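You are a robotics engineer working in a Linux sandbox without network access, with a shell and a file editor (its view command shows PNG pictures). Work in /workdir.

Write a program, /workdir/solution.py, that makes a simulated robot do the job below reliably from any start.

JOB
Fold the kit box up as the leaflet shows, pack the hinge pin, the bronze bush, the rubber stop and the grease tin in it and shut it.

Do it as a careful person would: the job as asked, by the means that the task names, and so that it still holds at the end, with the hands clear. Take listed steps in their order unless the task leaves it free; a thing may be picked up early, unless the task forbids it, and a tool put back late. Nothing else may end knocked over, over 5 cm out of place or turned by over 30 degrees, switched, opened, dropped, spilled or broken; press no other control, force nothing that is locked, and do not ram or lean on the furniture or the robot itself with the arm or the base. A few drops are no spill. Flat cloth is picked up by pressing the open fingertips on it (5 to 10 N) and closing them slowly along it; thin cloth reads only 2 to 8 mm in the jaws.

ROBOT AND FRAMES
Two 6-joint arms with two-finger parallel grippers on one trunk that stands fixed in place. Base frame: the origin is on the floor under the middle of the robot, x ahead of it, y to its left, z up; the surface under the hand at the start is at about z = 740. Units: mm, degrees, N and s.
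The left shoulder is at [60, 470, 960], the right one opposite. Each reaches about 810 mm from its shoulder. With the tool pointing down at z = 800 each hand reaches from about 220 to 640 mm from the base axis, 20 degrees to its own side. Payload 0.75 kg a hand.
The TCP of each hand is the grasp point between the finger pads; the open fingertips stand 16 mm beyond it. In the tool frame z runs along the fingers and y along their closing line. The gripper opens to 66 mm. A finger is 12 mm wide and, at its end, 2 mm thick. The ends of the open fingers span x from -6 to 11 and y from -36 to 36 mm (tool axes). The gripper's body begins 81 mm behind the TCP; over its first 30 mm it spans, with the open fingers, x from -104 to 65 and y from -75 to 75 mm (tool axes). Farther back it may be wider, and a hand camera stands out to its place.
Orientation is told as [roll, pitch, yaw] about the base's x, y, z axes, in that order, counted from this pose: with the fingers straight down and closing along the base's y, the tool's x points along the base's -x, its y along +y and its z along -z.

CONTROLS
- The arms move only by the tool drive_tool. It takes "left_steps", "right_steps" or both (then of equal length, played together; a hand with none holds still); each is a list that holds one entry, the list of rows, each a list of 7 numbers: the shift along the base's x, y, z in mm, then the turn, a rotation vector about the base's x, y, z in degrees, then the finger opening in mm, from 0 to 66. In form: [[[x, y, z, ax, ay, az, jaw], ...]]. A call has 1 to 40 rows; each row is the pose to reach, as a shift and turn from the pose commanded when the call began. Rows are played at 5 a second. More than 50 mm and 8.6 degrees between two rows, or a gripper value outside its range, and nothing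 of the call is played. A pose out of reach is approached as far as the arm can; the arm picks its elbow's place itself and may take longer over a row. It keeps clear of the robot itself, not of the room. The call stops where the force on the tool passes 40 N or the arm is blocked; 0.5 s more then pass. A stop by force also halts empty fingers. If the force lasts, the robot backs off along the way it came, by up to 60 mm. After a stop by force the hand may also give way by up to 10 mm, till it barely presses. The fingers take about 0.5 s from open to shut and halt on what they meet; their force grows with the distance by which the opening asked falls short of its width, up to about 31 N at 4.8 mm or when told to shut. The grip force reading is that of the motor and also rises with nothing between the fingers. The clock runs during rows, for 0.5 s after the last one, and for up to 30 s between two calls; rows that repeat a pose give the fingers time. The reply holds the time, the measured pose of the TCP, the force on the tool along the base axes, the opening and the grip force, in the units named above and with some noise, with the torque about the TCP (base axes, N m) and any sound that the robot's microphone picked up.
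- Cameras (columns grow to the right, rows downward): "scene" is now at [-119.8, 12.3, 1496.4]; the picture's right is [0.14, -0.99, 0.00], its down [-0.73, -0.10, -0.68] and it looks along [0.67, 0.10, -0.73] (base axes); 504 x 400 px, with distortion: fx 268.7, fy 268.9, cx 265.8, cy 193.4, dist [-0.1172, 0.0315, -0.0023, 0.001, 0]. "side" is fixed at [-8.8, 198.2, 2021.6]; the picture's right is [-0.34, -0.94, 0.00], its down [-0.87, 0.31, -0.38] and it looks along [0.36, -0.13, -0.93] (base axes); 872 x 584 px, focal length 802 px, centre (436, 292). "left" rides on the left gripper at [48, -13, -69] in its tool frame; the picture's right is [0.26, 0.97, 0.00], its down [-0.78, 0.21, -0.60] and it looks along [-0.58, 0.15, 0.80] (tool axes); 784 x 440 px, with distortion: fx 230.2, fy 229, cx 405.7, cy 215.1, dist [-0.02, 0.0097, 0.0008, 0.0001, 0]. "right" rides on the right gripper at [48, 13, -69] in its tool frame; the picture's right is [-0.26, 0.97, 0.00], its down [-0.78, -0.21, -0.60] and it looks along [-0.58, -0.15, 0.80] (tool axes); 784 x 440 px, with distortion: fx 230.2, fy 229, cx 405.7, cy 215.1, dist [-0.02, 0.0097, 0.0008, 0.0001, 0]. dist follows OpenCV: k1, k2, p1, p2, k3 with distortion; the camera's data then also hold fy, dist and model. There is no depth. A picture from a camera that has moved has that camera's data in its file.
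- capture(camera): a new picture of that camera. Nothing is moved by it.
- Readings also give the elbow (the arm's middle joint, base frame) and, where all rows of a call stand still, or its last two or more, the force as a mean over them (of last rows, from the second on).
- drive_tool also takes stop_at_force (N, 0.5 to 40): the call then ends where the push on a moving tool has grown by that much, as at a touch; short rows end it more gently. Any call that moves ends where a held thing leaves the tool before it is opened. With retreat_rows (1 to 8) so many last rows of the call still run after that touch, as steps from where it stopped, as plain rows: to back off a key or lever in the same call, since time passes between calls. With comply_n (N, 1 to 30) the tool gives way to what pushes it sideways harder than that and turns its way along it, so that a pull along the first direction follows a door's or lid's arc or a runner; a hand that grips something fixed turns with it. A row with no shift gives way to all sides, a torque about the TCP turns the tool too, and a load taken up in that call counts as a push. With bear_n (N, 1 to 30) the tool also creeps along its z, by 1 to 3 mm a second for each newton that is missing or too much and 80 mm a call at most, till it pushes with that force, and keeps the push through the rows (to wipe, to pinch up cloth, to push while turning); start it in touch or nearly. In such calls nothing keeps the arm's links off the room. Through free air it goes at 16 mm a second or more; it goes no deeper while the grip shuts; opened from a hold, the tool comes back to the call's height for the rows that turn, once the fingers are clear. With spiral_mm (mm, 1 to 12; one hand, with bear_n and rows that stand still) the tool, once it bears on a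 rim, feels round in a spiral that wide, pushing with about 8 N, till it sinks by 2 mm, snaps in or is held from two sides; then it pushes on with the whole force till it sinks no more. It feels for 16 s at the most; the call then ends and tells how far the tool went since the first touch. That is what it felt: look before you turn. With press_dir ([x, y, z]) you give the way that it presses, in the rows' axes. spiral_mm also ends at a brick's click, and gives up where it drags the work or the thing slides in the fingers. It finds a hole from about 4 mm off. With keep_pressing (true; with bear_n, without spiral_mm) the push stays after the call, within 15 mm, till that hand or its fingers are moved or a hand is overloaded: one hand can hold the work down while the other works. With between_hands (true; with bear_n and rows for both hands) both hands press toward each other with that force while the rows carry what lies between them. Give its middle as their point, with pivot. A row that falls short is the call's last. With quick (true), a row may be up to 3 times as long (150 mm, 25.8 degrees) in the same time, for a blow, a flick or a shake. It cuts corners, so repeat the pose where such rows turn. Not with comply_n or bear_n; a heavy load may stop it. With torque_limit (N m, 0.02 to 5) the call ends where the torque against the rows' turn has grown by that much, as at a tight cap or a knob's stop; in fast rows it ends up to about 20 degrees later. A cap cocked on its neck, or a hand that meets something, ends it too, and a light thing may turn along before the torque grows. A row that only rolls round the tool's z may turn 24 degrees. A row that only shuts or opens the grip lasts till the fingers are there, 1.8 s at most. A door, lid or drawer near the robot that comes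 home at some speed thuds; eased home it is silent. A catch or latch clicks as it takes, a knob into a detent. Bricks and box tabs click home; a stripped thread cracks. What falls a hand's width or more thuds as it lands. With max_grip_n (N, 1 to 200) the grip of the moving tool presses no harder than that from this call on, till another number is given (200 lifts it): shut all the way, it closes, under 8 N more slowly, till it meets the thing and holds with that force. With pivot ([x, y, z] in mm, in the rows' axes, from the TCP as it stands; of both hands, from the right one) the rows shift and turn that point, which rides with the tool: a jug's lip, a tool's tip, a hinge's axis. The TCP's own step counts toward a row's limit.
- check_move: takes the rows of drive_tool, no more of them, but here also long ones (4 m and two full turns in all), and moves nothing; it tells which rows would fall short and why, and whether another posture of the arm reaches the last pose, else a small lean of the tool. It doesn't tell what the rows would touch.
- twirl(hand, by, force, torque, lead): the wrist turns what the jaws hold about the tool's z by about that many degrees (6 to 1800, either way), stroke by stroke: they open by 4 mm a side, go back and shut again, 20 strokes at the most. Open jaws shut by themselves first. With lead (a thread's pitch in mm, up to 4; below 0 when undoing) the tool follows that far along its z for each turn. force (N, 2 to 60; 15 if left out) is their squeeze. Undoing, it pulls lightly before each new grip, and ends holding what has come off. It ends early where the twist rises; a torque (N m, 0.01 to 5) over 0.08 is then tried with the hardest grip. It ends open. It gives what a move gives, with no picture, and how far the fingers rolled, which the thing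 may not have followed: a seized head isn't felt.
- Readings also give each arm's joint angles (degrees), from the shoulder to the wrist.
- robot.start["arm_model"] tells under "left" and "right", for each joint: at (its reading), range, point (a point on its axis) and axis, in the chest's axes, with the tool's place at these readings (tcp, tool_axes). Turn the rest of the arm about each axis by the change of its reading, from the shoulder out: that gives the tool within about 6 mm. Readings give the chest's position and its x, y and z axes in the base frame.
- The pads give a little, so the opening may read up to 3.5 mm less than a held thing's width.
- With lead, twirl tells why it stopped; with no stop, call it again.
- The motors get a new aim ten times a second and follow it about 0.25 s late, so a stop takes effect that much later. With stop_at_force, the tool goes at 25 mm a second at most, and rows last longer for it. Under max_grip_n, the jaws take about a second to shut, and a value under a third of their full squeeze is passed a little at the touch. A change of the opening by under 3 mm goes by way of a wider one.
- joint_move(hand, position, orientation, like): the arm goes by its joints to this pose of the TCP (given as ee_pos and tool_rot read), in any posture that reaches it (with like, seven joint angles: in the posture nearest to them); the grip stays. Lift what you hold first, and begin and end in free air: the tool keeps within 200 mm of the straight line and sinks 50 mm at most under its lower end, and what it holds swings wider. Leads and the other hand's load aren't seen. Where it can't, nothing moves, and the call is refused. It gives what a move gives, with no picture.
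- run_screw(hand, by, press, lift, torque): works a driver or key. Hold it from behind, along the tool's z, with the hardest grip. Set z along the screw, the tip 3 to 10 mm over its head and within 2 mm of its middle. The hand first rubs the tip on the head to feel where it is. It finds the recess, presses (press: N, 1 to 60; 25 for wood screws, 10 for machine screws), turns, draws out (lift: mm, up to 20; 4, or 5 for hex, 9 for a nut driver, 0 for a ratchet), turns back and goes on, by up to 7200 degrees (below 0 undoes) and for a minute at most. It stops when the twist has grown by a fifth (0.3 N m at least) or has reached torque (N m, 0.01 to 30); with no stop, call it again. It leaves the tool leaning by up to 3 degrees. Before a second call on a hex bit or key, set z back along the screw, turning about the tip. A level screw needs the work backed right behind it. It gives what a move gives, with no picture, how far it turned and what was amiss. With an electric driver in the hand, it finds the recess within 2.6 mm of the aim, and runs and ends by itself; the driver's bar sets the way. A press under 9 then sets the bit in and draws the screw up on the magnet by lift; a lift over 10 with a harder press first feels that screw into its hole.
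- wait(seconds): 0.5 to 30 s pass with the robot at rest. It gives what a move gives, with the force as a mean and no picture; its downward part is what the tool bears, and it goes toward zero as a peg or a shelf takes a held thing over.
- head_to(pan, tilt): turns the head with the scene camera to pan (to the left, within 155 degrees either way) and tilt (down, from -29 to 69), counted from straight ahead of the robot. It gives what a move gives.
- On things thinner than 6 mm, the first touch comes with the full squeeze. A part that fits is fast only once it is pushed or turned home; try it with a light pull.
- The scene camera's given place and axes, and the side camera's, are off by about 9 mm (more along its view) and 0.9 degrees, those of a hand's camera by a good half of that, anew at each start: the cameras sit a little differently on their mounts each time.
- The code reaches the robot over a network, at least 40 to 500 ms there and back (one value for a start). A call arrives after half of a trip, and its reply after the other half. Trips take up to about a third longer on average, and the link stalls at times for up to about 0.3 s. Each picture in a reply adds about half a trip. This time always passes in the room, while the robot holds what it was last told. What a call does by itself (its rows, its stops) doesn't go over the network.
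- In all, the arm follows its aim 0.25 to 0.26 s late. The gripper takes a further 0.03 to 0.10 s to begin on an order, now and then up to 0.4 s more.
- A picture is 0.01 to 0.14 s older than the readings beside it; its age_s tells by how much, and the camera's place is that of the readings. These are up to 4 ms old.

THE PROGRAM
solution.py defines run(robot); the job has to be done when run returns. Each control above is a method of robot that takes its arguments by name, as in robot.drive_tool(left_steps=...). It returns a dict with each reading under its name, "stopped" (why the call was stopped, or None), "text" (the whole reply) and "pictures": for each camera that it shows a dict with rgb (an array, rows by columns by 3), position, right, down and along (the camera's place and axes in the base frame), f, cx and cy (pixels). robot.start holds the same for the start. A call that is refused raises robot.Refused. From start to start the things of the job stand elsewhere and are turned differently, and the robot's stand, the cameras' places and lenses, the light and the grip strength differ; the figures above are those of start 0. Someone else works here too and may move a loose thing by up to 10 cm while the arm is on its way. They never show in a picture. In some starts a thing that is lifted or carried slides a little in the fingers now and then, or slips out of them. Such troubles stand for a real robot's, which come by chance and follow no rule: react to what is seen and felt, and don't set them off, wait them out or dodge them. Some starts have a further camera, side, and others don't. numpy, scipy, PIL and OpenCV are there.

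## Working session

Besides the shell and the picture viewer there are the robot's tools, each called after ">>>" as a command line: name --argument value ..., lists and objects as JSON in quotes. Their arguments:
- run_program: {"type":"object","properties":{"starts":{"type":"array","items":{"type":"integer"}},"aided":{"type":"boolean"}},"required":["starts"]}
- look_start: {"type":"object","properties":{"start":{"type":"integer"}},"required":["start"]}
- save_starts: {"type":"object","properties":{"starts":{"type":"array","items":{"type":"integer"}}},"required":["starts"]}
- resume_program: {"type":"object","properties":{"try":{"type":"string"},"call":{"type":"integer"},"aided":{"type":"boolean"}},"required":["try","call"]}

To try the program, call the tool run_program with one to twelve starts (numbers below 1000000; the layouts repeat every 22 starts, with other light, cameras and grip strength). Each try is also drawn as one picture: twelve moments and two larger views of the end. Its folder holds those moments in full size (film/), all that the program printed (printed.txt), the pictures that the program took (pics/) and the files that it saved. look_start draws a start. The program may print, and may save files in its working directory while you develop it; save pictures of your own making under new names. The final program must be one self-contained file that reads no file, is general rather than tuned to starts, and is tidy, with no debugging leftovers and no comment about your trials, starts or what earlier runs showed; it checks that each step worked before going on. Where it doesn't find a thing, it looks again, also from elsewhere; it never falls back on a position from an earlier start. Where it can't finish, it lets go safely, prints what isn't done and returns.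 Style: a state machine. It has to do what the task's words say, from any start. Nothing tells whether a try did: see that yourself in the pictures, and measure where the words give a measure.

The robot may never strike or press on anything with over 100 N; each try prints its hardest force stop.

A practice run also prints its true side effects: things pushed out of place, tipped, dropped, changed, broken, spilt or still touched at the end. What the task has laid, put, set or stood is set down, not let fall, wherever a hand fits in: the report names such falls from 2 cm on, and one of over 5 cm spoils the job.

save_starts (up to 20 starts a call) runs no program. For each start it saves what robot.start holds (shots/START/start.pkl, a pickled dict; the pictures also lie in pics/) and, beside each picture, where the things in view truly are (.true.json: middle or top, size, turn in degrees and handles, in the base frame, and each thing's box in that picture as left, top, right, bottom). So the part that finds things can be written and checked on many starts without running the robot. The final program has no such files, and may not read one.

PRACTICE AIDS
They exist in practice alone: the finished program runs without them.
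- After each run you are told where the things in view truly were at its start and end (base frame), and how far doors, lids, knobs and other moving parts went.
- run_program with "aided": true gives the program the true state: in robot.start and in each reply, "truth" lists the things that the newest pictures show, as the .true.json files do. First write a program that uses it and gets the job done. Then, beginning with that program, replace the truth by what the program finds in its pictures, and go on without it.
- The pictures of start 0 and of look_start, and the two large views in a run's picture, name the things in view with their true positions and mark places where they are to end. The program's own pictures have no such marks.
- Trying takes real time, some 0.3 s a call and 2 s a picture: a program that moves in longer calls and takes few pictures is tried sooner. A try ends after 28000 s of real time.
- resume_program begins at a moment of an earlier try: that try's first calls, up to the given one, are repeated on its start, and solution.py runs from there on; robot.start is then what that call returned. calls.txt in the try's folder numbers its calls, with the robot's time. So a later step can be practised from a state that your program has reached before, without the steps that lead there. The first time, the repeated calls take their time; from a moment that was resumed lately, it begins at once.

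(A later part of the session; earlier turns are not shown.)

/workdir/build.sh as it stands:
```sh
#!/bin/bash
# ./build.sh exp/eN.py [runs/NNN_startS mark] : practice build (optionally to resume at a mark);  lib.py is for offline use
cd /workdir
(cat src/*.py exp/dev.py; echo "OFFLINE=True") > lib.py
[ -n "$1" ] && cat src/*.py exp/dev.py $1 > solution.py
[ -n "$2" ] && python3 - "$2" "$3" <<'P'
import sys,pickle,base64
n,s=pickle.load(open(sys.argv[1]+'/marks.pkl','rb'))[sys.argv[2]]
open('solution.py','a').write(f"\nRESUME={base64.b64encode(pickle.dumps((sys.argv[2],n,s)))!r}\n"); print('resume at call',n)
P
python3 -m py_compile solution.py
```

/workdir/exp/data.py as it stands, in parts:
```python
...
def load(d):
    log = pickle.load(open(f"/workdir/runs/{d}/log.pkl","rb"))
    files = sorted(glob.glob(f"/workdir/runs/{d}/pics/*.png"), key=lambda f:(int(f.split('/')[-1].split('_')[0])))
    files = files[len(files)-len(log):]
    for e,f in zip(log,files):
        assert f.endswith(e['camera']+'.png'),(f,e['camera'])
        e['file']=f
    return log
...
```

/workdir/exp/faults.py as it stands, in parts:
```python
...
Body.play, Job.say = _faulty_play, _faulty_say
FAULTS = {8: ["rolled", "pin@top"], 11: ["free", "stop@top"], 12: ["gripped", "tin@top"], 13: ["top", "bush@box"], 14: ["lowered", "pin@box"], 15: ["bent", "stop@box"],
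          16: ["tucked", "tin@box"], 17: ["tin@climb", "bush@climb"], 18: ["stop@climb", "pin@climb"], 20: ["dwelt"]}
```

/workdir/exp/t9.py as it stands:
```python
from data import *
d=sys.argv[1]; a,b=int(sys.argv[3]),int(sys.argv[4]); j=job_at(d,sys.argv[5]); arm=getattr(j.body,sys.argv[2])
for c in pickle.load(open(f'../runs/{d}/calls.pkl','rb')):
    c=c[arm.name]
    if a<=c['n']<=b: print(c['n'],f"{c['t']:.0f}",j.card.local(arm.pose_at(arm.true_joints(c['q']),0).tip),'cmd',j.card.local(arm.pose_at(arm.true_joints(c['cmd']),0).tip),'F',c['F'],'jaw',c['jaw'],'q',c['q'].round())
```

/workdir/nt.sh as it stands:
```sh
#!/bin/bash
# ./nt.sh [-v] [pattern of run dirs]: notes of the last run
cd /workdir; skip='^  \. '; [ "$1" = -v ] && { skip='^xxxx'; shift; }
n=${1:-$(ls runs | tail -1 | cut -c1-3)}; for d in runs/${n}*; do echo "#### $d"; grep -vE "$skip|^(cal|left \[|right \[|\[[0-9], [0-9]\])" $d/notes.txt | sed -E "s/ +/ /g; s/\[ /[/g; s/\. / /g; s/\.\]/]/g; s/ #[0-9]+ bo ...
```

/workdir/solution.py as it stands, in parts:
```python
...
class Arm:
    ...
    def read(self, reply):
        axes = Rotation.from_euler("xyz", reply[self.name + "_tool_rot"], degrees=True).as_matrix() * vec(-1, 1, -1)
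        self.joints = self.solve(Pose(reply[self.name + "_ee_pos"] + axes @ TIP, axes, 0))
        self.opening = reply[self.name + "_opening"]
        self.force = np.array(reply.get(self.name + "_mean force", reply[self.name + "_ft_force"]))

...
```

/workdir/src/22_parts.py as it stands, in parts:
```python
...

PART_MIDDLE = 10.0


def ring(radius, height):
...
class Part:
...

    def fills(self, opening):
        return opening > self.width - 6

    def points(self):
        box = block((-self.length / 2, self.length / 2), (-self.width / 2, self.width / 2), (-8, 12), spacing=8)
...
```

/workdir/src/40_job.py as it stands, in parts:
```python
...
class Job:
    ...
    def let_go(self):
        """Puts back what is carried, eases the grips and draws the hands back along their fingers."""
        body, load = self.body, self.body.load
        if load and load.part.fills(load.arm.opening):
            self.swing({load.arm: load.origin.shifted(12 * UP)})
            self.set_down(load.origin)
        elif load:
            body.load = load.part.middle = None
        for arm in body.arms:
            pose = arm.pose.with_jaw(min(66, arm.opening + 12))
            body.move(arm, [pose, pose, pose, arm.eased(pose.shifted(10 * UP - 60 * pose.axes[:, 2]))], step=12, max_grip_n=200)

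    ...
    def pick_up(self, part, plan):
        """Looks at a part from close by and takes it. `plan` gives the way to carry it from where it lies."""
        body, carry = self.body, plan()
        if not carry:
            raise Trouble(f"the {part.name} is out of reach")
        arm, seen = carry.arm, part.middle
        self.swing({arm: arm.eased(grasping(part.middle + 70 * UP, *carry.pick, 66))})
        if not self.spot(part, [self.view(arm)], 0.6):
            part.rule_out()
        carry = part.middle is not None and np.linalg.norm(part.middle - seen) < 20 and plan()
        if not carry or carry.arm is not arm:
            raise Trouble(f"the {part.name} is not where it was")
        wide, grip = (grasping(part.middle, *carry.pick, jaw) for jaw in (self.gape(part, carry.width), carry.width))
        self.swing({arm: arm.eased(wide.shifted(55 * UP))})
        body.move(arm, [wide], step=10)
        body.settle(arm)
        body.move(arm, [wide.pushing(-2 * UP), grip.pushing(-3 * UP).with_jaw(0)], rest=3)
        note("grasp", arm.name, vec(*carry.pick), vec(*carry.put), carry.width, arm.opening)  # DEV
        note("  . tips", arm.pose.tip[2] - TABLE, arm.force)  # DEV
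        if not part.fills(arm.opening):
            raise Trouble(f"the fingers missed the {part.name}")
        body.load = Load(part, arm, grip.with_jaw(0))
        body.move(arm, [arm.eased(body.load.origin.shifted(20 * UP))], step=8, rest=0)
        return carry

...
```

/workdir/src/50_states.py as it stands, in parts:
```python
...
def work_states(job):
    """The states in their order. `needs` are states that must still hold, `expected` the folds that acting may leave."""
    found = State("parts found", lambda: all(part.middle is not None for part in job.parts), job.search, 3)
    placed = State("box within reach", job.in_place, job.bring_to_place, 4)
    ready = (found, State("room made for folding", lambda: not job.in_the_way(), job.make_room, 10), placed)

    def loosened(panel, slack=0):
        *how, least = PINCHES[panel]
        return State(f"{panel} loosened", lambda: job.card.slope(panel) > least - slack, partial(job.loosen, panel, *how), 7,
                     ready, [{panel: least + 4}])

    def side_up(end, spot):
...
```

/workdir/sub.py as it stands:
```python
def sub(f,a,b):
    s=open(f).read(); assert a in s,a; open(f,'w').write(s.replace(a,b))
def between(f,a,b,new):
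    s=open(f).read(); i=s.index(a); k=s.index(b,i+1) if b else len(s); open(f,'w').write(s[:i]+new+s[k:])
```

>>> run_program --starts '[34,36,41,38,23,27]' --aided true

```text
start 34: the program ran to its end; ended at 179 s after 95 calls; force stops 0; side effects: none; picture: runs/055_start34/film.png
truly, at the start (base frame, mm): kit box middle [411.0, -54.0, 741.0], turned -15.0 degrees; hinge pin middle [522.0, -364.0, 750.0], turned -26.0 degrees; kit box inside top [412.0, -52.0, 743.0], turned -15.0 degrees; bronze bush middle [330.0, -391.0, 750.0], turned 96.0 degrees; rubber stop middle [494.0, 474.0, 750.0], turned -114.0 degrees; grease tin middle [346.0, 312.0, 750.0], turned -41.0 degrees; kit box left back ear middle [326.0, 74.0, 741.0], turned to 0.0 degrees (shut 90.0, open 0.0); kit box left lid wing middle [362.0, 167.0, 741.0], turned to 0.0 degrees (shut 90.0, open 0.0); kit box back wall middle [438.0, 44.0, 741.0], turned to -0.0 degrees (shut 90.0, open 0.0); kit box left front ear middle [272.0, -122.0, 741.0], turned to -0.0 degrees (shut 90.0, open 0.0); kit box lid middle [463.0, 136.0, 741.0], turned to 0.0 degrees (shut 90.0, open 0.0); kit box left side middle [299.0, -23.0, 741.0], turned to 0.0 degrees (shut 90.0, open 0.0); kit box front wall middle [385.0, -152.0, 741.0], turned to -0.0 degrees (shut 90.0, open 0.0); kit box wall top middle [377.0, -179.0, 741.0], turned to -0.0 degrees (shut 90.0, open 0.0); kit box inner wall middle [370.0, -205.0, 741.0], turned to 0.0 degrees (shut 90.0, open 0.0); kit box lid flap middle [488.0, 224.0, 741.0], turned to 0.0 degrees (shut 90.0, open 0.0)
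truly, at the end (base frame, mm): kit box middle [414.0, -51.0, 741.0], turned -4.0 degrees; hinge pin middle [522.0, -364.0, 750.0], turned -26.0 degrees; kit box inside top [414.0, -49.0, 743.0], turned -4.0 degrees; bronze bush middle [330.0, -391.0, 750.0], turned 96.0 degrees; rubber stop middle [494.0, 474.0, 750.0], turned -114.0 degrees; grease tin middle [346.0, 312.0, 750.0], turned -41.0 degrees; kit box inner wall middle [403.0, -207.0, 742.0], turned to -0.0 degrees (shut 90.0, open 0.0); kit box lid flap middle [435.0, 237.0, 742.0], turned to 0.1 degrees (shut 90.0, open 0.0); kit box wall top middle [405.0, -180.0, 742.0], turned to -0.0 degrees (shut 90.0, open 0.0); kit box front wall middle [407.0, -152.0, 742.0], turned to 0.0 degrees (shut 90.0, open 0.0); kit box left lid wing middle [323.0, 157.0, 742.0], turned to 0.3 degrees (shut 90.0, open 0.0); kit box lid middle [429.0, 146.0, 741.0], turned to -0.0 degrees (shut 90.0, open 0.0); kit box left front ear middle [291.0, -145.0, 742.0], turned to 0.0 degrees (shut 90.0, open 0.0); kit box right front ear middle [522.0, -162.0, 742.0], turned to 0.0 degrees (shut 90.0, open 0.0); kit box right lid wing middle [534.0, 141.0, 742.0], turned to 0.2 degrees (shut 90.0, open 0.0); kit box back wall middle [422.0, 50.0, 741.0], turned to 0.0 degrees (shut 90.0, open 0.0)
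truly, parts that move: kit box left back ear turns from 90 (shut) to 0 (open) degrees: 0 at the start, 0 to 0.2 on the way, 0.2 at the end; kit box left lid wing turns from 90 (shut) to 0 (open) degrees: 0 at the start, 0 to 0.3 on the way, 0.3 at the end; kit box back wall turns from 90 (shut) to 0 (open) degrees: -0 at the start, -0 to -0 on the way, 0 at the end; kit box left front ear turns from 90 (shut) to 0 (open) degrees: -0 at the start, -0 to -0 on the way, 0 at the end; kit box lid turns from 90 (shut) to 0 (open) degrees: 0 at the start, 0 to 0 on the way, -0 at the end; kit box left side turns from 90 (shut) to 0 (open) degrees: 0 at the start, 0 to 0.2 on the way, 0.2 at the end; kit box front wall turns from 90 (shut) to 0 (open) degrees: -0 at the start, -0 to -0 on the way, 0 at the end; kit box wall top turns from 90 (shut) to 0 (open) degrees: -0 at the start, -0 to -0 on the way, -0 at the end

start 36: the program ran to its end; ended at 145 s after 74 calls; force stops 0; side effects: none; picture: runs/055_start36/film.png
truly, at the start (base frame, mm): kit box middle [472.0, -21.0, 741.0], turned 18.0 degrees; hinge pin middle [554.0, -426.0, 750.0], turned 171.0 degrees; kit box inside top [472.0, -20.0, 743.0], turned 18.0 degrees; bronze bush middle [596.0, -300.0, 750.0], turned -120.0 degrees; rubber stop middle [516.0, 381.0, 750.0], turned 170.0 degrees; grease tin middle [666.0, 254.0, 750.0], turned 144.0 degrees; kit box lid middle [411.0, 166.0, 741.0], turned to 0.0 degrees (shut 90.0, open 0.0); kit box lid flap middle [382.0, 253.0, 741.0], turned to 0.0 degrees (shut 90.0, open 0.0); kit box left lid wing middle [309.0, 136.0, 741.0], turned to 0.0 degrees (shut 90.0, open 0.0); kit box back wall middle [441.0, 75.0, 741.0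], turned to -0.0 degrees (shut 90.0, open 0.0); kit box right lid wing middle [510.0, 202.0, 741.0], turned to 0.0 degrees (shut 90.0, open 0.0); kit box left front ear middle [394.0, -155.0, 741.0], turned to -0.0 degrees (shut 90.0, open 0.0); kit box left side middle [362.0, -58.0, 741.0], turned to 0.0 degrees (shut 90.0, open 0.0); kit box left back ear middle [331.0, 38.0, 741.0], turned to 0.0 degrees (shut 90.0, open 0.0); kit box right back ear middle [551.0, 111.0, 741.0], turned to 0.0 degrees (shut 90.0, open 0.0); kit box front wall middle [504.0, -117.0, 741.0], turned to -0.0 degrees (shut 90.0, open 0.0)
truly, at the end (base frame, mm): kit box middle [427.0, -56.0, 742.0], turned 3.0 degrees; hinge pin middle [554.0, -426.0, 750.0], turned 171.0 degrees; kit box inside top [427.0, -54.0, 743.0], turned 3.0 degrees; bronze bush middle [596.0, -300.0, 750.0], turned -120.0 degrees; rubber stop middle [516.0, 381.0, 750.0], turned 170.0 degrees; grease tin middle [666.0, 254.0, 750.0], turned 144.0 degrees; kit box lid flap middle [412.0, 233.0, 742.0], turned to 0.1 degrees (shut 90.0, open 0.0); kit box inner wall middle [435.0, -212.0, 742.0], turned to -0.0 degrees (shut 90.0, open 0.0); kit box wall top middle [433.0, -185.0, 742.0], turned to -0.0 degrees (shut 90.0, open 0.0); kit box front wall middle [432.0, -157.0, 742.0], turned to 0.0 degrees (shut 90.0, open 0.0); kit box left front ear middle [316.0, -164.0, 742.0], turned to 0.0 degrees (shut 90.0, open 0.0); kit box lid middle [417.0, 141.0, 741.0], turned to 0.0 degrees (shut 90.0, open 0.0); kit box left lid wing middle [311.0, 139.0, 742.0], turned to 0.2 degrees (shut 90.0, open 0.0); kit box right lid wing middle [522.0, 150.0, 742.0], turned to 0.1 degrees (shut 90.0, open 0.0); kit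 box right front ear middle [548.0, -152.0, 742.0], turned to 0.0 degrees (shut 90.0, open 0.0); kit box left side middle [311.0, -61.0, 742.0], turned to 0.2 degrees (shut 90.0, open 0.0)
truly, parts that move: kit box lid turns from 90 (shut) to 0 (open) degrees: 0 at the start, 0 to 0 on the way, 0 at the end; kit box lid flap turns from 90 (shut) to 0 (open) degrees: 0 at the start, 0 to 0.1 on the way, 0.1 at the end; kit box left lid wing turns from 90 (shut) to 0 (open) degrees: 0 at the start, 0 to 0.2 on the way, 0.2 at the end; kit box back wall turns from 90 (shut) to 0 (open) degrees: -0 at the start, -0 to -0 on the way, -0 at the end; kit box right lid wing turns from 90 (shut) to 0 (open) degrees: 0 at the start, 0 to 0.1 on the way, 0.1 at the end; kit box left front ear turns from 90 (shut) to 0 (open) degrees: -0 at the start, -0 to -0 on the way, 0 at the end; kit box left side turns from 90 (shut) to 0 (open) degrees: 0 at the start, 0 to 0.2 on the way, 0.2 at the end; kit box left back ear turns from 90 (shut) to 0 (open) degrees: 0 at the start, 0 to 0 on the way, 0 at the end

start 41: the program ran to its end; ended at 136 s after 73 calls; force stops 0; side effects: none; picture: runs/055_start41/film.png
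truly, at the start (base frame, mm): kit box middle [421.0, -23.0, 741.0], turned 19.0 degrees; hinge pin middle [378.0, -327.0, 750.0], turned 41.0 degrees; kit box inside top [421.0, -21.0, 743.0], turned 19.0 degrees; bronze bush middle [553.0, -295.0, 750.0], turned -148.0 degrees; rubber stop middle [337.0, 354.0, 750.0], turned 42.0 degrees; grease tin middle [583.0, 248.0, 750.0], turned -33.0 degrees; kit box lid middle [356.0, 163.0, 741.0], turned to 0.0 degrees (shut 90.0, open 0.0); kit box right lid wing middle [454.0, 201.0, 741.0], turned to 0.0 degrees (shut 90.0, open 0.0); kit box lid flap middle [325.0, 250.0, 741.0], turned to 0.0 degrees (shut 90.0, open 0.0); kit box back wall middle [388.0, 73.0, 741.0], turned to -0.0 degrees (shut 90.0, open 0.0); kit box right back ear middle [497.0, 111.0, 741.0], turned to 0.0 degrees (shut 90.0, open 0.0); kit box left lid wing middle [255.0, 131.0, 741.0], turned to 0.0 degrees (shut 90.0, open 0.0); kit box left front ear middle [346.0, -158.0, 741.0], turned to -0.0 degrees (shut 90.0, open 0.0); kit box left back ear middle [278.0, 34.0, 741.0], turned to 0.0 degrees (shut 90.0, open 0.0); kit box wall top middle [464.0, -145.0, 741.0], turned to -0.0 degrees (shut 90.0, open 0.0); kit box inner wall middle [473.0, -170.0, 741.0], turned to 0.0 degrees (shut 90.0, open 0.0)
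truly, at the end (base frame, mm): kit box middle [426.0, -55.0, 742.0], turned 4.0 degrees; hinge pin middle [378.0, -327.0, 750.0], turned 41.0 degrees; kit box inside top [426.0, -53.0, 743.0], turned 4.0 degrees; bronze bush middle [553.0, -295.0, 750.0], turned -148.0 degrees; rubber stop middle [337.0, 354.0, 750.0], turned 42.0 degrees; grease tin middle [583.0, 248.0, 750.0], turned -33.0 degrees; kit box lid flap middle [405.0, 233.0, 742.0], turned to 0.1 degrees (shut 90.0, open 0.0); kit box inner wall middle [437.0, -211.0, 742.0], turned to 0.0 degrees (shut 90.0, open 0.0); kit box wall top middle [435.0, -184.0, 741.0], turned to 0.0 degrees (shut 90.0, open 0.0); kit box front wall middle [433.0, -156.0, 741.0], turned to 0.0 degrees (shut 90.0, open 0.0); kit box left front ear middle [318.0, -165.0, 742.0], turned to 0.0 degrees (shut 90.0, open 0.0); kit box lid middle [412.0, 142.0, 741.0], turned to 0.0 degrees (shut 90.0, open 0.0); kit box left lid wing middle [306.0, 137.0, 742.0], turned to 0.3 degrees (shut 90.0, open 0.0); kit box right lid wing middle [517.0, 153.0, 742.0], turned to 0.2 degrees (shut 90.0, open 0.0); kit box right front ear middle [549.0, -148.0, 742.0], turned to 0.0 degrees (shut 90.0, open 0.0); kit box left side middle [310.0, -63.0, 742.0], turned to 0.1 degrees (shut 90.0, open 0.0)
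truly, parts that move: kit box lid turns from 90 (shut) to 0 (open) degrees: 0 at the start, 0 to 0 on the way, 0 at the end; kit box right lid wing turns from 90 (shut) to 0 (open) degrees: 0 at the start, 0 to 0.2 on the way, 0.2 at the end; kit box lid flap turns from 90 (shut) to 0 (open) degrees: 0 at the start, 0 to 0.1 on the way, 0.1 at the end; kit box back wall turns from 90 (shut) to 0 (open) degrees: -0 at the start, -0 to -0 on the way, -0 at the end; kit box right back ear turns from 90 (shut) to 0 (open) degrees: 0 at the start, 0 to 0 on the way, 0 at the end; kit box left lid wing turns from 90 (shut) to 0 (open) degrees: 0 at the start, 0 to 0.3 on the way, 0.3 at the end; kit box left front ear turns from 90 (shut) to 0 (open) degrees: -0 at the start, -0 to -0 on the way, 0 at the end; kit box left back ear turns from 90 (shut) to 0 (open) degrees: 0 at the start, 0 to 0 on the way, 0 at the end

start 38: the program ran to its end; ended at 302 s after 141 calls; force stops 0; side effects: none; picture: runs/055_start38/film.png
truly, at the start (base frame, mm): kit box middle [433.0, 60.0, 741.0], turned 33.0 degrees; hinge pin middle [381.0, -380.0, 750.0], turned -134.0 degrees; kit box inside top [432.0, 62.0, 743.0], turned 33.0 degrees; bronze bush middle [405.0, -274.0, 750.0], turned -77.0 degrees; rubber stop middle [564.0, 366.0, 750.0], turned -166.0 degrees; grease tin middle [372.0, 421.0, 750.0], turned 127.0 degrees; kit box right lid wing middle [415.0, 286.0, 741.0], turned to 0.0 degrees (shut 90.0, open 0.0); kit box right back ear middle [477.0, 207.0, 741.0], turned to 0.0 degrees (shut 90.0, open 0.0); kit box lid middle [327.0, 226.0, 741.0], turned to -0.0 degrees (shut 90.0, open 0.0); kit box back wall middle [379.0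, 145.0, 741.0], turned to -0.0 degrees (shut 90.0, open 0.0); kit box lid flap middle [278.0, 304.0, 741.0], turned to 0.0 degrees (shut 90.0, open 0.0); kit box left front ear middle [390.0, -89.0, 741.0], turned to -0.0 degrees (shut 90.0, open 0.0); kit box right side middle [531.0, 123.0, 741.0], turned to 0.0 degrees (shut 90.0, open 0.0); kit box left lid wing middle [236.0, 172.0, 741.0], turned to 0.0 degrees (shut 90.0, open 0.0); kit box left side middle [335.0, -2.0, 741.0], turned to 0.0 degrees (shut 90.0, open 0.0); kit box left back ear middle [281.0, 83.0, 741.0], turned to 0.0 degrees (shut 90.0, open 0.0)
truly, at the end (base frame, mm): kit box middle [417.0, -48.0, 742.0], turned 3.0 degrees; hinge pin middle [381.0, -380.0, 750.0], turned -134.0 degrees; kit box inside top [417.0, -46.0, 743.0], turned 3.0 degrees; bronze bush middle [465.0, -308.0, 750.0], turned 56.0 degrees; rubber stop middle [564.0, 366.0, 750.0], turned -166.0 degrees; grease tin middle [372.0, 421.0, 750.0], turned 127.0 degrees; kit box lid flap middle [403.0, 240.0, 742.0], turned to 0.3 degrees (shut 90.0, open 0.0); kit box inner wall middle [425.0, -205.0, 742.0], turned to 0.0 degrees (shut 90.0, open 0.0); kit box wall top middle [424.0, -177.0, 742.0], turned to 0.3 degrees (shut 90.0, open 0.0); kit box lid middle [408.0, 149.0, 741.0], turned to 0.0 degrees (shut 90.0, open 0.0); kit box front wall middle [422.0, -149.0, 741.0], turned to 0.0 degrees (shut 90.0, open 0.0); kit box left front ear middle [307.0, -156.0, 742.0], turned to 0.1 degrees (shut 90.0, open 0.0); kit box left lid wing middle [302.0, 147.0, 742.0], turned to 0.5 degrees (shut 90.0, open 0.0); kit box right lid wing middle [513.0, 157.0, 742.0], turned to 0.2 degrees (shut 90.0, open 0.0); kit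 box right front ear middle [538.0, -145.0, 742.0], turned to 0.1 degrees (shut 90.0, open 0.0); kit box back wall middle [412.0, 53.0, 742.0], turned to -0.0 degrees (shut 90.0, open 0.0)
truly, parts that move: kit box right lid wing turns from 90 (shut) to 0 (open) degrees: 0 at the start, 0 to 0.2 on the way, 0.2 at the end; kit box right back ear turns from 90 (shut) to 0 (open) degrees: 0 at the start, 0 to 0 on the way, 0 at the end; kit box lid turns from 90 (shut) to 0 (open) degrees: -0 at the start, -0 to 0.1 on the way, 0 at the end; kit box back wall turns from 90 (shut) to 0 (open) degrees: -0 at the start, -0.1 to -0 on the way, -0 at the end; kit box lid flap turns from 90 (shut) to 0 (open) degrees: 0 at the start, 0 to 0.3 on the way, 0.3 at the end; kit box left front ear turns from 90 (shut) to 0 (open) degrees: -0 at the start, -0 to 0.1 on the way, 0.1 at the end; kit box right side turns from 90 (shut) to 0 (open) degrees: 0 at the start, 0 to 0 on the way, 0 at the end; kit box left lid wing turns from 90 (shut) to 0 (open) degrees: 0 at the start, 0 to 0.5 on the way, 0.5 at the end
room made for folding: the fingers missed the bronze bush
room made for folding: the fingers missed the bronze bush
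room made for folding: the fingers missed the bronze bush
room made for folding: the bronze bush has left the fingers

start 23: the program ran to its end; ended at 137 s after 74 calls; force stops 0; side effects: none; picture: runs/055_start23/film.png
truly, at the start (base frame, mm): kit box middle [339.0, 95.0, 741.0], turned -179.0 degrees; hinge pin middle [336.0, -328.0, 750.0], turned -95.0 degrees; kit box inside top [339.0, 93.0, 743.0], turned -179.0 degrees; bronze bush middle [517.0, -478.0, 750.0], turned -160.0 degrees; rubber stop middle [550.0, 382.0, 750.0], turned 63.0 degrees; grease tin middle [422.0, 355.0, 750.0], turned 14.0 degrees; kit box lid middle [341.0, -102.0, 741.0], turned to 0.0 degrees (shut 90.0, open 0.0); kit box lid flap middle [343.0, -194.0, 741.0], turned to 0.0 degrees (shut 90.0, open 0.0); kit box right lid wing middle [236.0, -107.0, 741.0], turned to 0.0 degrees (shut 90.0, open 0.0); kit box back wall middle [340.0, -6.0, 741.0], turned to -0.0 degrees (shut 90.0, open 0.0); kit box left lid wing middle [447.0, -104.0, 741.0], turned to 0.0 degrees (shut 90.0, open 0.0); kit box right back ear middle [224.0, -7.0, 741.0], turned to 0.0 degrees (shut 90.0, open 0.0); kit box left back ear middle [456.0, -4.0, 741.0], turned to 0.0 degrees (shut 90.0, open 0.0); kit box front wall middle [337.0, 196.0, 741.0], turned to -0.0 degrees (shut 90.0, open 0.0); kit box wall top middle [337.0, 224.0, 741.0], turned to -0.0 degrees (shut 90.0, open 0.0); kit box inner wall middle [336.0, 252.0, 741.0], turned to 0.0 degrees (shut 90.0, open 0.0)
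truly, at the end (base frame, mm): kit box middle [412.0, 52.0, 741.0], turned -179.0 degrees; hinge pin middle [336.0, -328.0, 750.0], turned -95.0 degrees; kit box inside top [412.0, 51.0, 743.0], turned -179.0 degrees; bronze bush middle [517.0, -478.0, 750.0], turned -160.0 degrees; rubber stop middle [550.0, 382.0, 750.0], turned 63.0 degrees; grease tin middle [422.0, 355.0, 750.0], turned 14.0 degrees; kit box lid flap middle [419.0, -236.0, 742.0], turned to 0.2 degrees (shut 90.0, open 0.0); kit box inner wall middle [409.0, 209.0, 742.0], turned to -0.0 degrees (shut 90.0, open 0.0); kit box wall top middle [409.0, 182.0, 742.0], turned to -0.0 degrees (shut 90.0, open 0.0); kit box front wall middle [410.0, 154.0, 742.0], turned to 0.0 degrees (shut 90.0, open 0.0); kit box lid middle [417.0, -145.0, 742.0], turned to -0.0 degrees (shut 90.0, open 0.0); kit box right lid wing middle [311.0, -150.0, 742.0], turned to 0.2 degrees (shut 90.0, open 0.0); kit box right front ear middle [294.0, 152.0, 742.0], turned to 0.1 degrees (shut 90.0, open 0.0); kit box left front ear middle [526.0, 157.0, 742.0], turned to 0.0 degrees (shut 90.0, open 0.0); kit box left lid wing middle [523.0, -145.0, 742.0], turned to 0.3 degrees (shut 90.0, open 0.0); kit box back wall middle [415.0, -49.0, 742.0], turned to 0.0 degrees (shut 90.0, open 0.0)
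truly, parts that move: kit box lid turns from 90 (shut) to 0 (open) degrees: 0 at the start, 0 to 0 on the way, -0 at the end; kit box lid flap turns from 90 (shut) to 0 (open) degrees: 0 at the start, 0 to 0.2 on the way, 0.2 at the end; kit box right lid wing turns from 90 (shut) to 0 (open) degrees: 0 at the start, 0 to 0.2 on the way, 0.2 at the end; kit box back wall turns from 90 (shut) to 0 (open) degrees: -0 at the start, -0 to -0 on the way, 0 at the end; kit box left lid wing turns from 90 (shut) to 0 (open) degrees: 0 at the start, 0 to 0.3 on the way, 0.3 at the end; kit box right back ear turns from 90 (shut) to 0 (open) degrees: 0 at the start, 0 to 0 on the way, 0 at the end; kit box left back ear turns from 90 (shut) to 0 (open) degrees: 0 at the start, 0 to 0 on the way, 0 at the end; kit box front wall turns from 90 (shut) to 0 (open) degrees: -0 at the start, -0 to -0 on the way, 0 at the end

start 27: the program ran to its end; ended at 147 s after 80 calls; force stops 0; side effects: none; picture: runs/055_start27/film.png
truly, at the start (base frame, mm): kit box middle [471.0, 140.0, 741.0], turned 151.0 degrees; hinge pin middle [665.0, -189.0, 750.0], turned -141.0 degrees; kit box inside top [470.0, 139.0, 743.0], turned 151.0 degrees; bronze bush middle [455.0, -319.0, 750.0], turned -58.0 degrees; rubber stop middle [632.0, 499.0, 750.0], turned -55.0 degrees; grease tin middle [446.0, 457.0, 750.0], turned -84.0 degrees; kit box lid middle [376.0, -33.0, 741.0], turned to -0.0 degrees (shut 90.0, open 0.0); kit box lid flap middle [333.0, -113.0, 741.0], turned to 0.0 degrees (shut 90.0, open 0.0); kit box right lid wing middle [282.0, 15.0, 741.0], turned to 0.0 degrees (shut 90.0, open 0.0); kit box back wall middle [422.0, 51.0,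 741.0], turned to -0.0 degrees (shut 90.0, open 0.0); kit box left lid wing middle [468.0, -86.0, 741.0], turned to 0.0 degrees (shut 90.0, open 0.0); kit box right back ear middle [321.0, 107.0, 741.0], turned to 0.0 degrees (shut 90.0, open 0.0); kit box left back ear middle [524.0, -4.0, 741.0], turned to 0.0 degrees (shut 90.0, open 0.0); kit box right front ear middle [418.0, 286.0, 741.0], turned to -0.0 degrees (shut 90.0, open 0.0); kit box right side middle [369.0, 196.0, 741.0], turned to 0.0 degrees (shut 90.0, open 0.0); kit box left side middle [573.0, 85.0, 741.0], turned to 0.0 degrees (shut 90.0, open 0.0)
truly, at the end (base frame, mm): kit box middle [431.0, 62.0, 742.0], turned 176.0 degrees; hinge pin middle [665.0, -189.0, 750.0], turned -141.0 degrees; kit box inside top [431.0, 60.0, 743.0], turned 176.0 degrees; bronze bush middle [455.0, -319.0, 750.0], turned -58.0 degrees; rubber stop middle [632.0, 499.0, 750.0], turned -55.0 degrees; grease tin middle [446.0, 457.0, 750.0], turned -84.0 degrees; kit box lid flap middle [413.0, -226.0, 742.0], turned to 0.1 degrees (shut 90.0, open 0.0); kit box inner wall middle [441.0, 218.0, 742.0], turned to 0.0 degrees (shut 90.0, open 0.0); kit box wall top middle [439.0, 191.0, 742.0], turned to 0.0 degrees (shut 90.0, open 0.0); kit box front wall middle [437.0, 163.0, 742.0], turned to 0.0 degrees (shut 90.0, open 0.0); kit box right front ear middle [322.0, 172.0, 742.0], turned to 0.0 degrees (shut 90.0, open 0.0); kit box lid middle [418.0, -135.0, 741.0], turned to 0.0 degrees (shut 90.0, open 0.0); kit box right lid wing middle [313.0, -131.0, 742.0], turned to 0.1 degrees (shut 90.0, open 0.0); kit box left lid wing middle [524.0, -145.0, 742.0], turned to 0.3 degrees (shut 90.0, open 0.0);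 kit box left front ear middle [553.0, 157.0, 742.0], turned to 0.0 degrees (shut 90.0, open 0.0); kit box right side middle [315.0, 70.0, 742.0], turned to 0.1 degrees (shut 90.0, open 0.0)
truly, parts that move: kit box lid turns from 90 (shut) to 0 (open) degrees: -0 at the start, -0 to -0 on the way, 0 at the end; kit box lid flap turns from 90 (shut) to 0 (open) degrees: 0 at the start, 0 to 0.1 on the way, 0.1 at the end; kit box right lid wing turns from 90 (shut) to 0 (open) degrees: 0 at the start, 0 to 0.1 on the way, 0.1 at the end; kit box back wall turns from 90 (shut) to 0 (open) degrees: -0 at the start, -0 to -0 on the way, 0 at the end; kit box left lid wing turns from 90 (shut) to 0 (open) degrees: 0 at the start, 0 to 0.3 on the way, 0.3 at the end; kit box right back ear turns from 90 (shut) to 0 (open) degrees: 0 at the start, 0 to 0 on the way, 0 at the end; kit box left back ear turns from 90 (shut) to 0 (open) degrees: 0 at the start, 0 to 0 on the way, 0 at the end; kit box right front ear turns from 90 (shut) to 0 (open) degrees: -0 at the start, -0 to -0 on the way, 0 at the end
```

```bash
cd /workdir && ./nt.sh | cut -c1-150
```

```text
#### runs/055_start23
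== cafo0@0 337,96,1 
== pafo0@43 337,96,1 
== bowire0@52 412,54,2 
STOP at fasilo0
END t=137 real=147  412,52,-179 
#### runs/055_start27
== cafo0@0 464,141,-28 
== pafo0@43 464,141,-28 
== bowire0@52 425,63,-3 
STOP at fasilo0
END t=146 real=164  431,62,176 
#### runs/055_start34
== cafo0@0 412,-58,-16 
== pafo0@43 412,-57,-16 
== bowire0@52 412,-54,-8 
== bowire1@72 415,-54,-5 
STOP at fasilo0
END t=179 real=193  414,-51,-4 
#### runs/055_start36
== cafo0@0 476,-17,19 
== pafo0@43 476,-17,19 
== bowire0@52 431,-53,4 
STOP at fasilo0
END t=145 real=157  427,-56,3 
#### runs/055_start38
== cafo0@0 443,60,32 
== pafo0@43 443,60,32 
grasp right [200 0 0] [340 0 0] 34 24.7
TROUBLE the fingers missed the bronze bush
== romafo0@52 442,60,32 
grasp right [200 0 0] [340 0 0] 34 24.7
TROUBLE the fingers missed the bronze bush
== romafo1@65 443,60,32 
grasp right [200 0 0] [340 0 0] 34 24.7
TROUBLE the fingers missed the bronze bush
== romafo2@78 443,60,32 
grasp right [200 0 0] [340 0 0] 34 31.5
TROUBLE the bronze bush has left the fingers
== romafo3@91 442,60,32 
== pafo1@108 443,60,32 
== bowire0@117 426,-48,2 
STOP at fasilo0
END t=301 real=340  417,-48,3 
#### runs/055_start41
== cafo0@0 422,-21,20 
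== pafo0@43 422,-21,20 
== bowire0@52 428,-53,4 
STOP at fasilo0
END t=136 real=148  426,-55,4 
```

```bash
cd /workdir && grep -h "tips" runs/055_start38/notes.txt; grep -h "^grasp" runs/05[34]*/notes.txt | awk '{print $(NF-1), $NF}' | sort | uniq -c | tr '\n' ';'; cd exp;  for a in left right; do python3 t9.py 055_start34 $a 61 66 bowire0; done
```

```text
  . tips 3.0 [-1.  -0.5  6.4]
  . tips 2.9 [2.9 1.9 8.9]
  . tips 2.7 [-2.9 -1.6  6.4]
  . tips 2.1 [1.  2.2 7.3]
      1 18 0.0;      1 18 16.6;      1 18 17.0;      7 18 17.1;     10 18 17.2;      3 18 17.3;      1 34 0.0;      1 34 24.2;      5 34 24.5;      1 34 24.6;      3 34 24.7;      3 34 24.8;      3 34 25.0;      1 34 31.6;      1 34 31.8;      1 34 31.9;      2 34 32.0;      1 34 32.6;      4 34 32.8;     10 34 32.9;      4 34 33.0;      4 34 33.1;      1 34 33.2;      1 34 33.3;      1 34 33.5;      2 46 0.0;      1 46 42.8;      2 46 42.9;      1 46 43.1;      2 46 43.2;      1 46 43.7;      1 46 43.8;      2 46 43.9;      3 46 44.0;      2 46 44.1;      3 46 44.2;      2 46 44.3;      2 46 44.4;      1 46 44.5;      1 52 51.0;61 120 [ -1.7 245.3   2.4] cmd [ -7.2 246.6  -4.6] F [-1.   0.9 12.4] jaw 0.0 q [24. 42. 90. 37. 43. -1.]
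62 123 [-63.1 241.5   2.8] cmd [-72.9 233.5   4.1] F [10.4 -2.2  2. ] jaw 0.0 q [ 26.  35. 106.  44.  36.  -8.]
63 124 [-63.5 241.4   2.7] cmd [-71.  232.4   5.2] F [5.6 1.3 2.5] jaw 0.0 q [ 26.  35. 106.  44.  36.  -9.]
64 125 [-63.7 240.7   2.5] cmd [-68.4 231.3   6.7] F [5.9 2.7 5. ] jaw 0.0 q [ 26.  35. 106.  44.  36.  -8.]
65 126 [-63.6 240.1   2.9] cmd [-65.8 230.6   8.1] F [3.  3.2 5. ] jaw 0.0 q [ 26.  35. 106.  44.  36.  -9.]
66 128 [-75.2 288.   96.9] cmd [-72.3 289.8 111.5] F [ 8.2 -4.2 -3.7] jaw 0.0 q [ 19.  19. 110.  36.  48.  -4.]
61 120 [ -2.9 -10.1   3.2] cmd [ -2.9 -10.4   2.6] F [-1.7 -3.5 11. ] jaw 0.0 q [42. 42. 90. 33. 34. 21.]
62 123 [ 0.3 -6.4  3.4] cmd [ 6.2 -1.9  8.2] F [-8.8 -6.6  7.8] jaw 0.0 q [42. 43. 89. 32. 34. 22.]
63 124 [ 1.6 -5.2  3.6] cmd [ 7.8 -1.6  9.1] F [-3.2 -2.6  5. ] jaw 0.0 q [42. 43. 89. 32. 34. 22.]
64 125 [ 1.7 -5.7  3.5] cmd [ 6.9 -4.6  6.6] F [-3.7 -2.3  5.9] jaw 0.0 q [42. 43. 89. 32. 34. 22.]
65 126 [ 1.8 -5.9  3.5] cmd [ 6.3 -6.1  5.5] F [0.5 0.  5.8] jaw 0.0 q [42. 43. 89. 32. 34. 22.]
66 128 [ 15.5 -52.5  99.2] cmd [ 18.5 -51.4 115.1] F [ 8.8  7.3 -3.9] jaw 0.0 q [37. 27. 96. 28. 43. 24.]
```

```bash
cd /workdir && python3 - <<'P'
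from sub import *
sub('src/22_parts.py','''
    def fills(self, opening):
        return opening > self.width - 6
''','')
sub('src/22_parts.py','PART_MIDDLE = 10.0\n','PART_MIDDLE = 10.0\nLEAST_HOLD = 12.0\n')
f='src/40_job.py'
sub(f,'if not part.fills(arm.opening):','if arm.opening < LEAST_HOLD:')
sub(f,'load.part.fills(load.arm.opening):','load.arm.opening > LEAST_HOLD:')
sub('src/50_states.py','job.bring_to_place, 4)','job.bring_to_place, 6)')
s=open('exp/faults.py').read(); s=s[:s.index('FAULTS = {')]
open('exp/faults.py','w').write(s+'FAULTS = {11: ["stop@top"], 12: ["gripped", "tin@top"], 14: ["lowered", "pin@box"], 1: ["pin@top"], 2: ["bush@top"], 5: ["raised", "bush@top"], 4: ["over", "pin@top"], 6: ["ear", "tin@top"], 0: ["stop@top"]}\n')
P
./build.sh exp/faults.py; cat > final.sh <<'E'
#!/bin/bash
# clean build
cd /workdir; cat src/*.py | grep -v '# DEV$' > solution.py; python3 -m py_compile solution.py; grep -nE "note\(|SPY|\.say|brief|DEV" solution.py; wc solution.py
E
chmod +x final.sh
```

```text
(no output)
```

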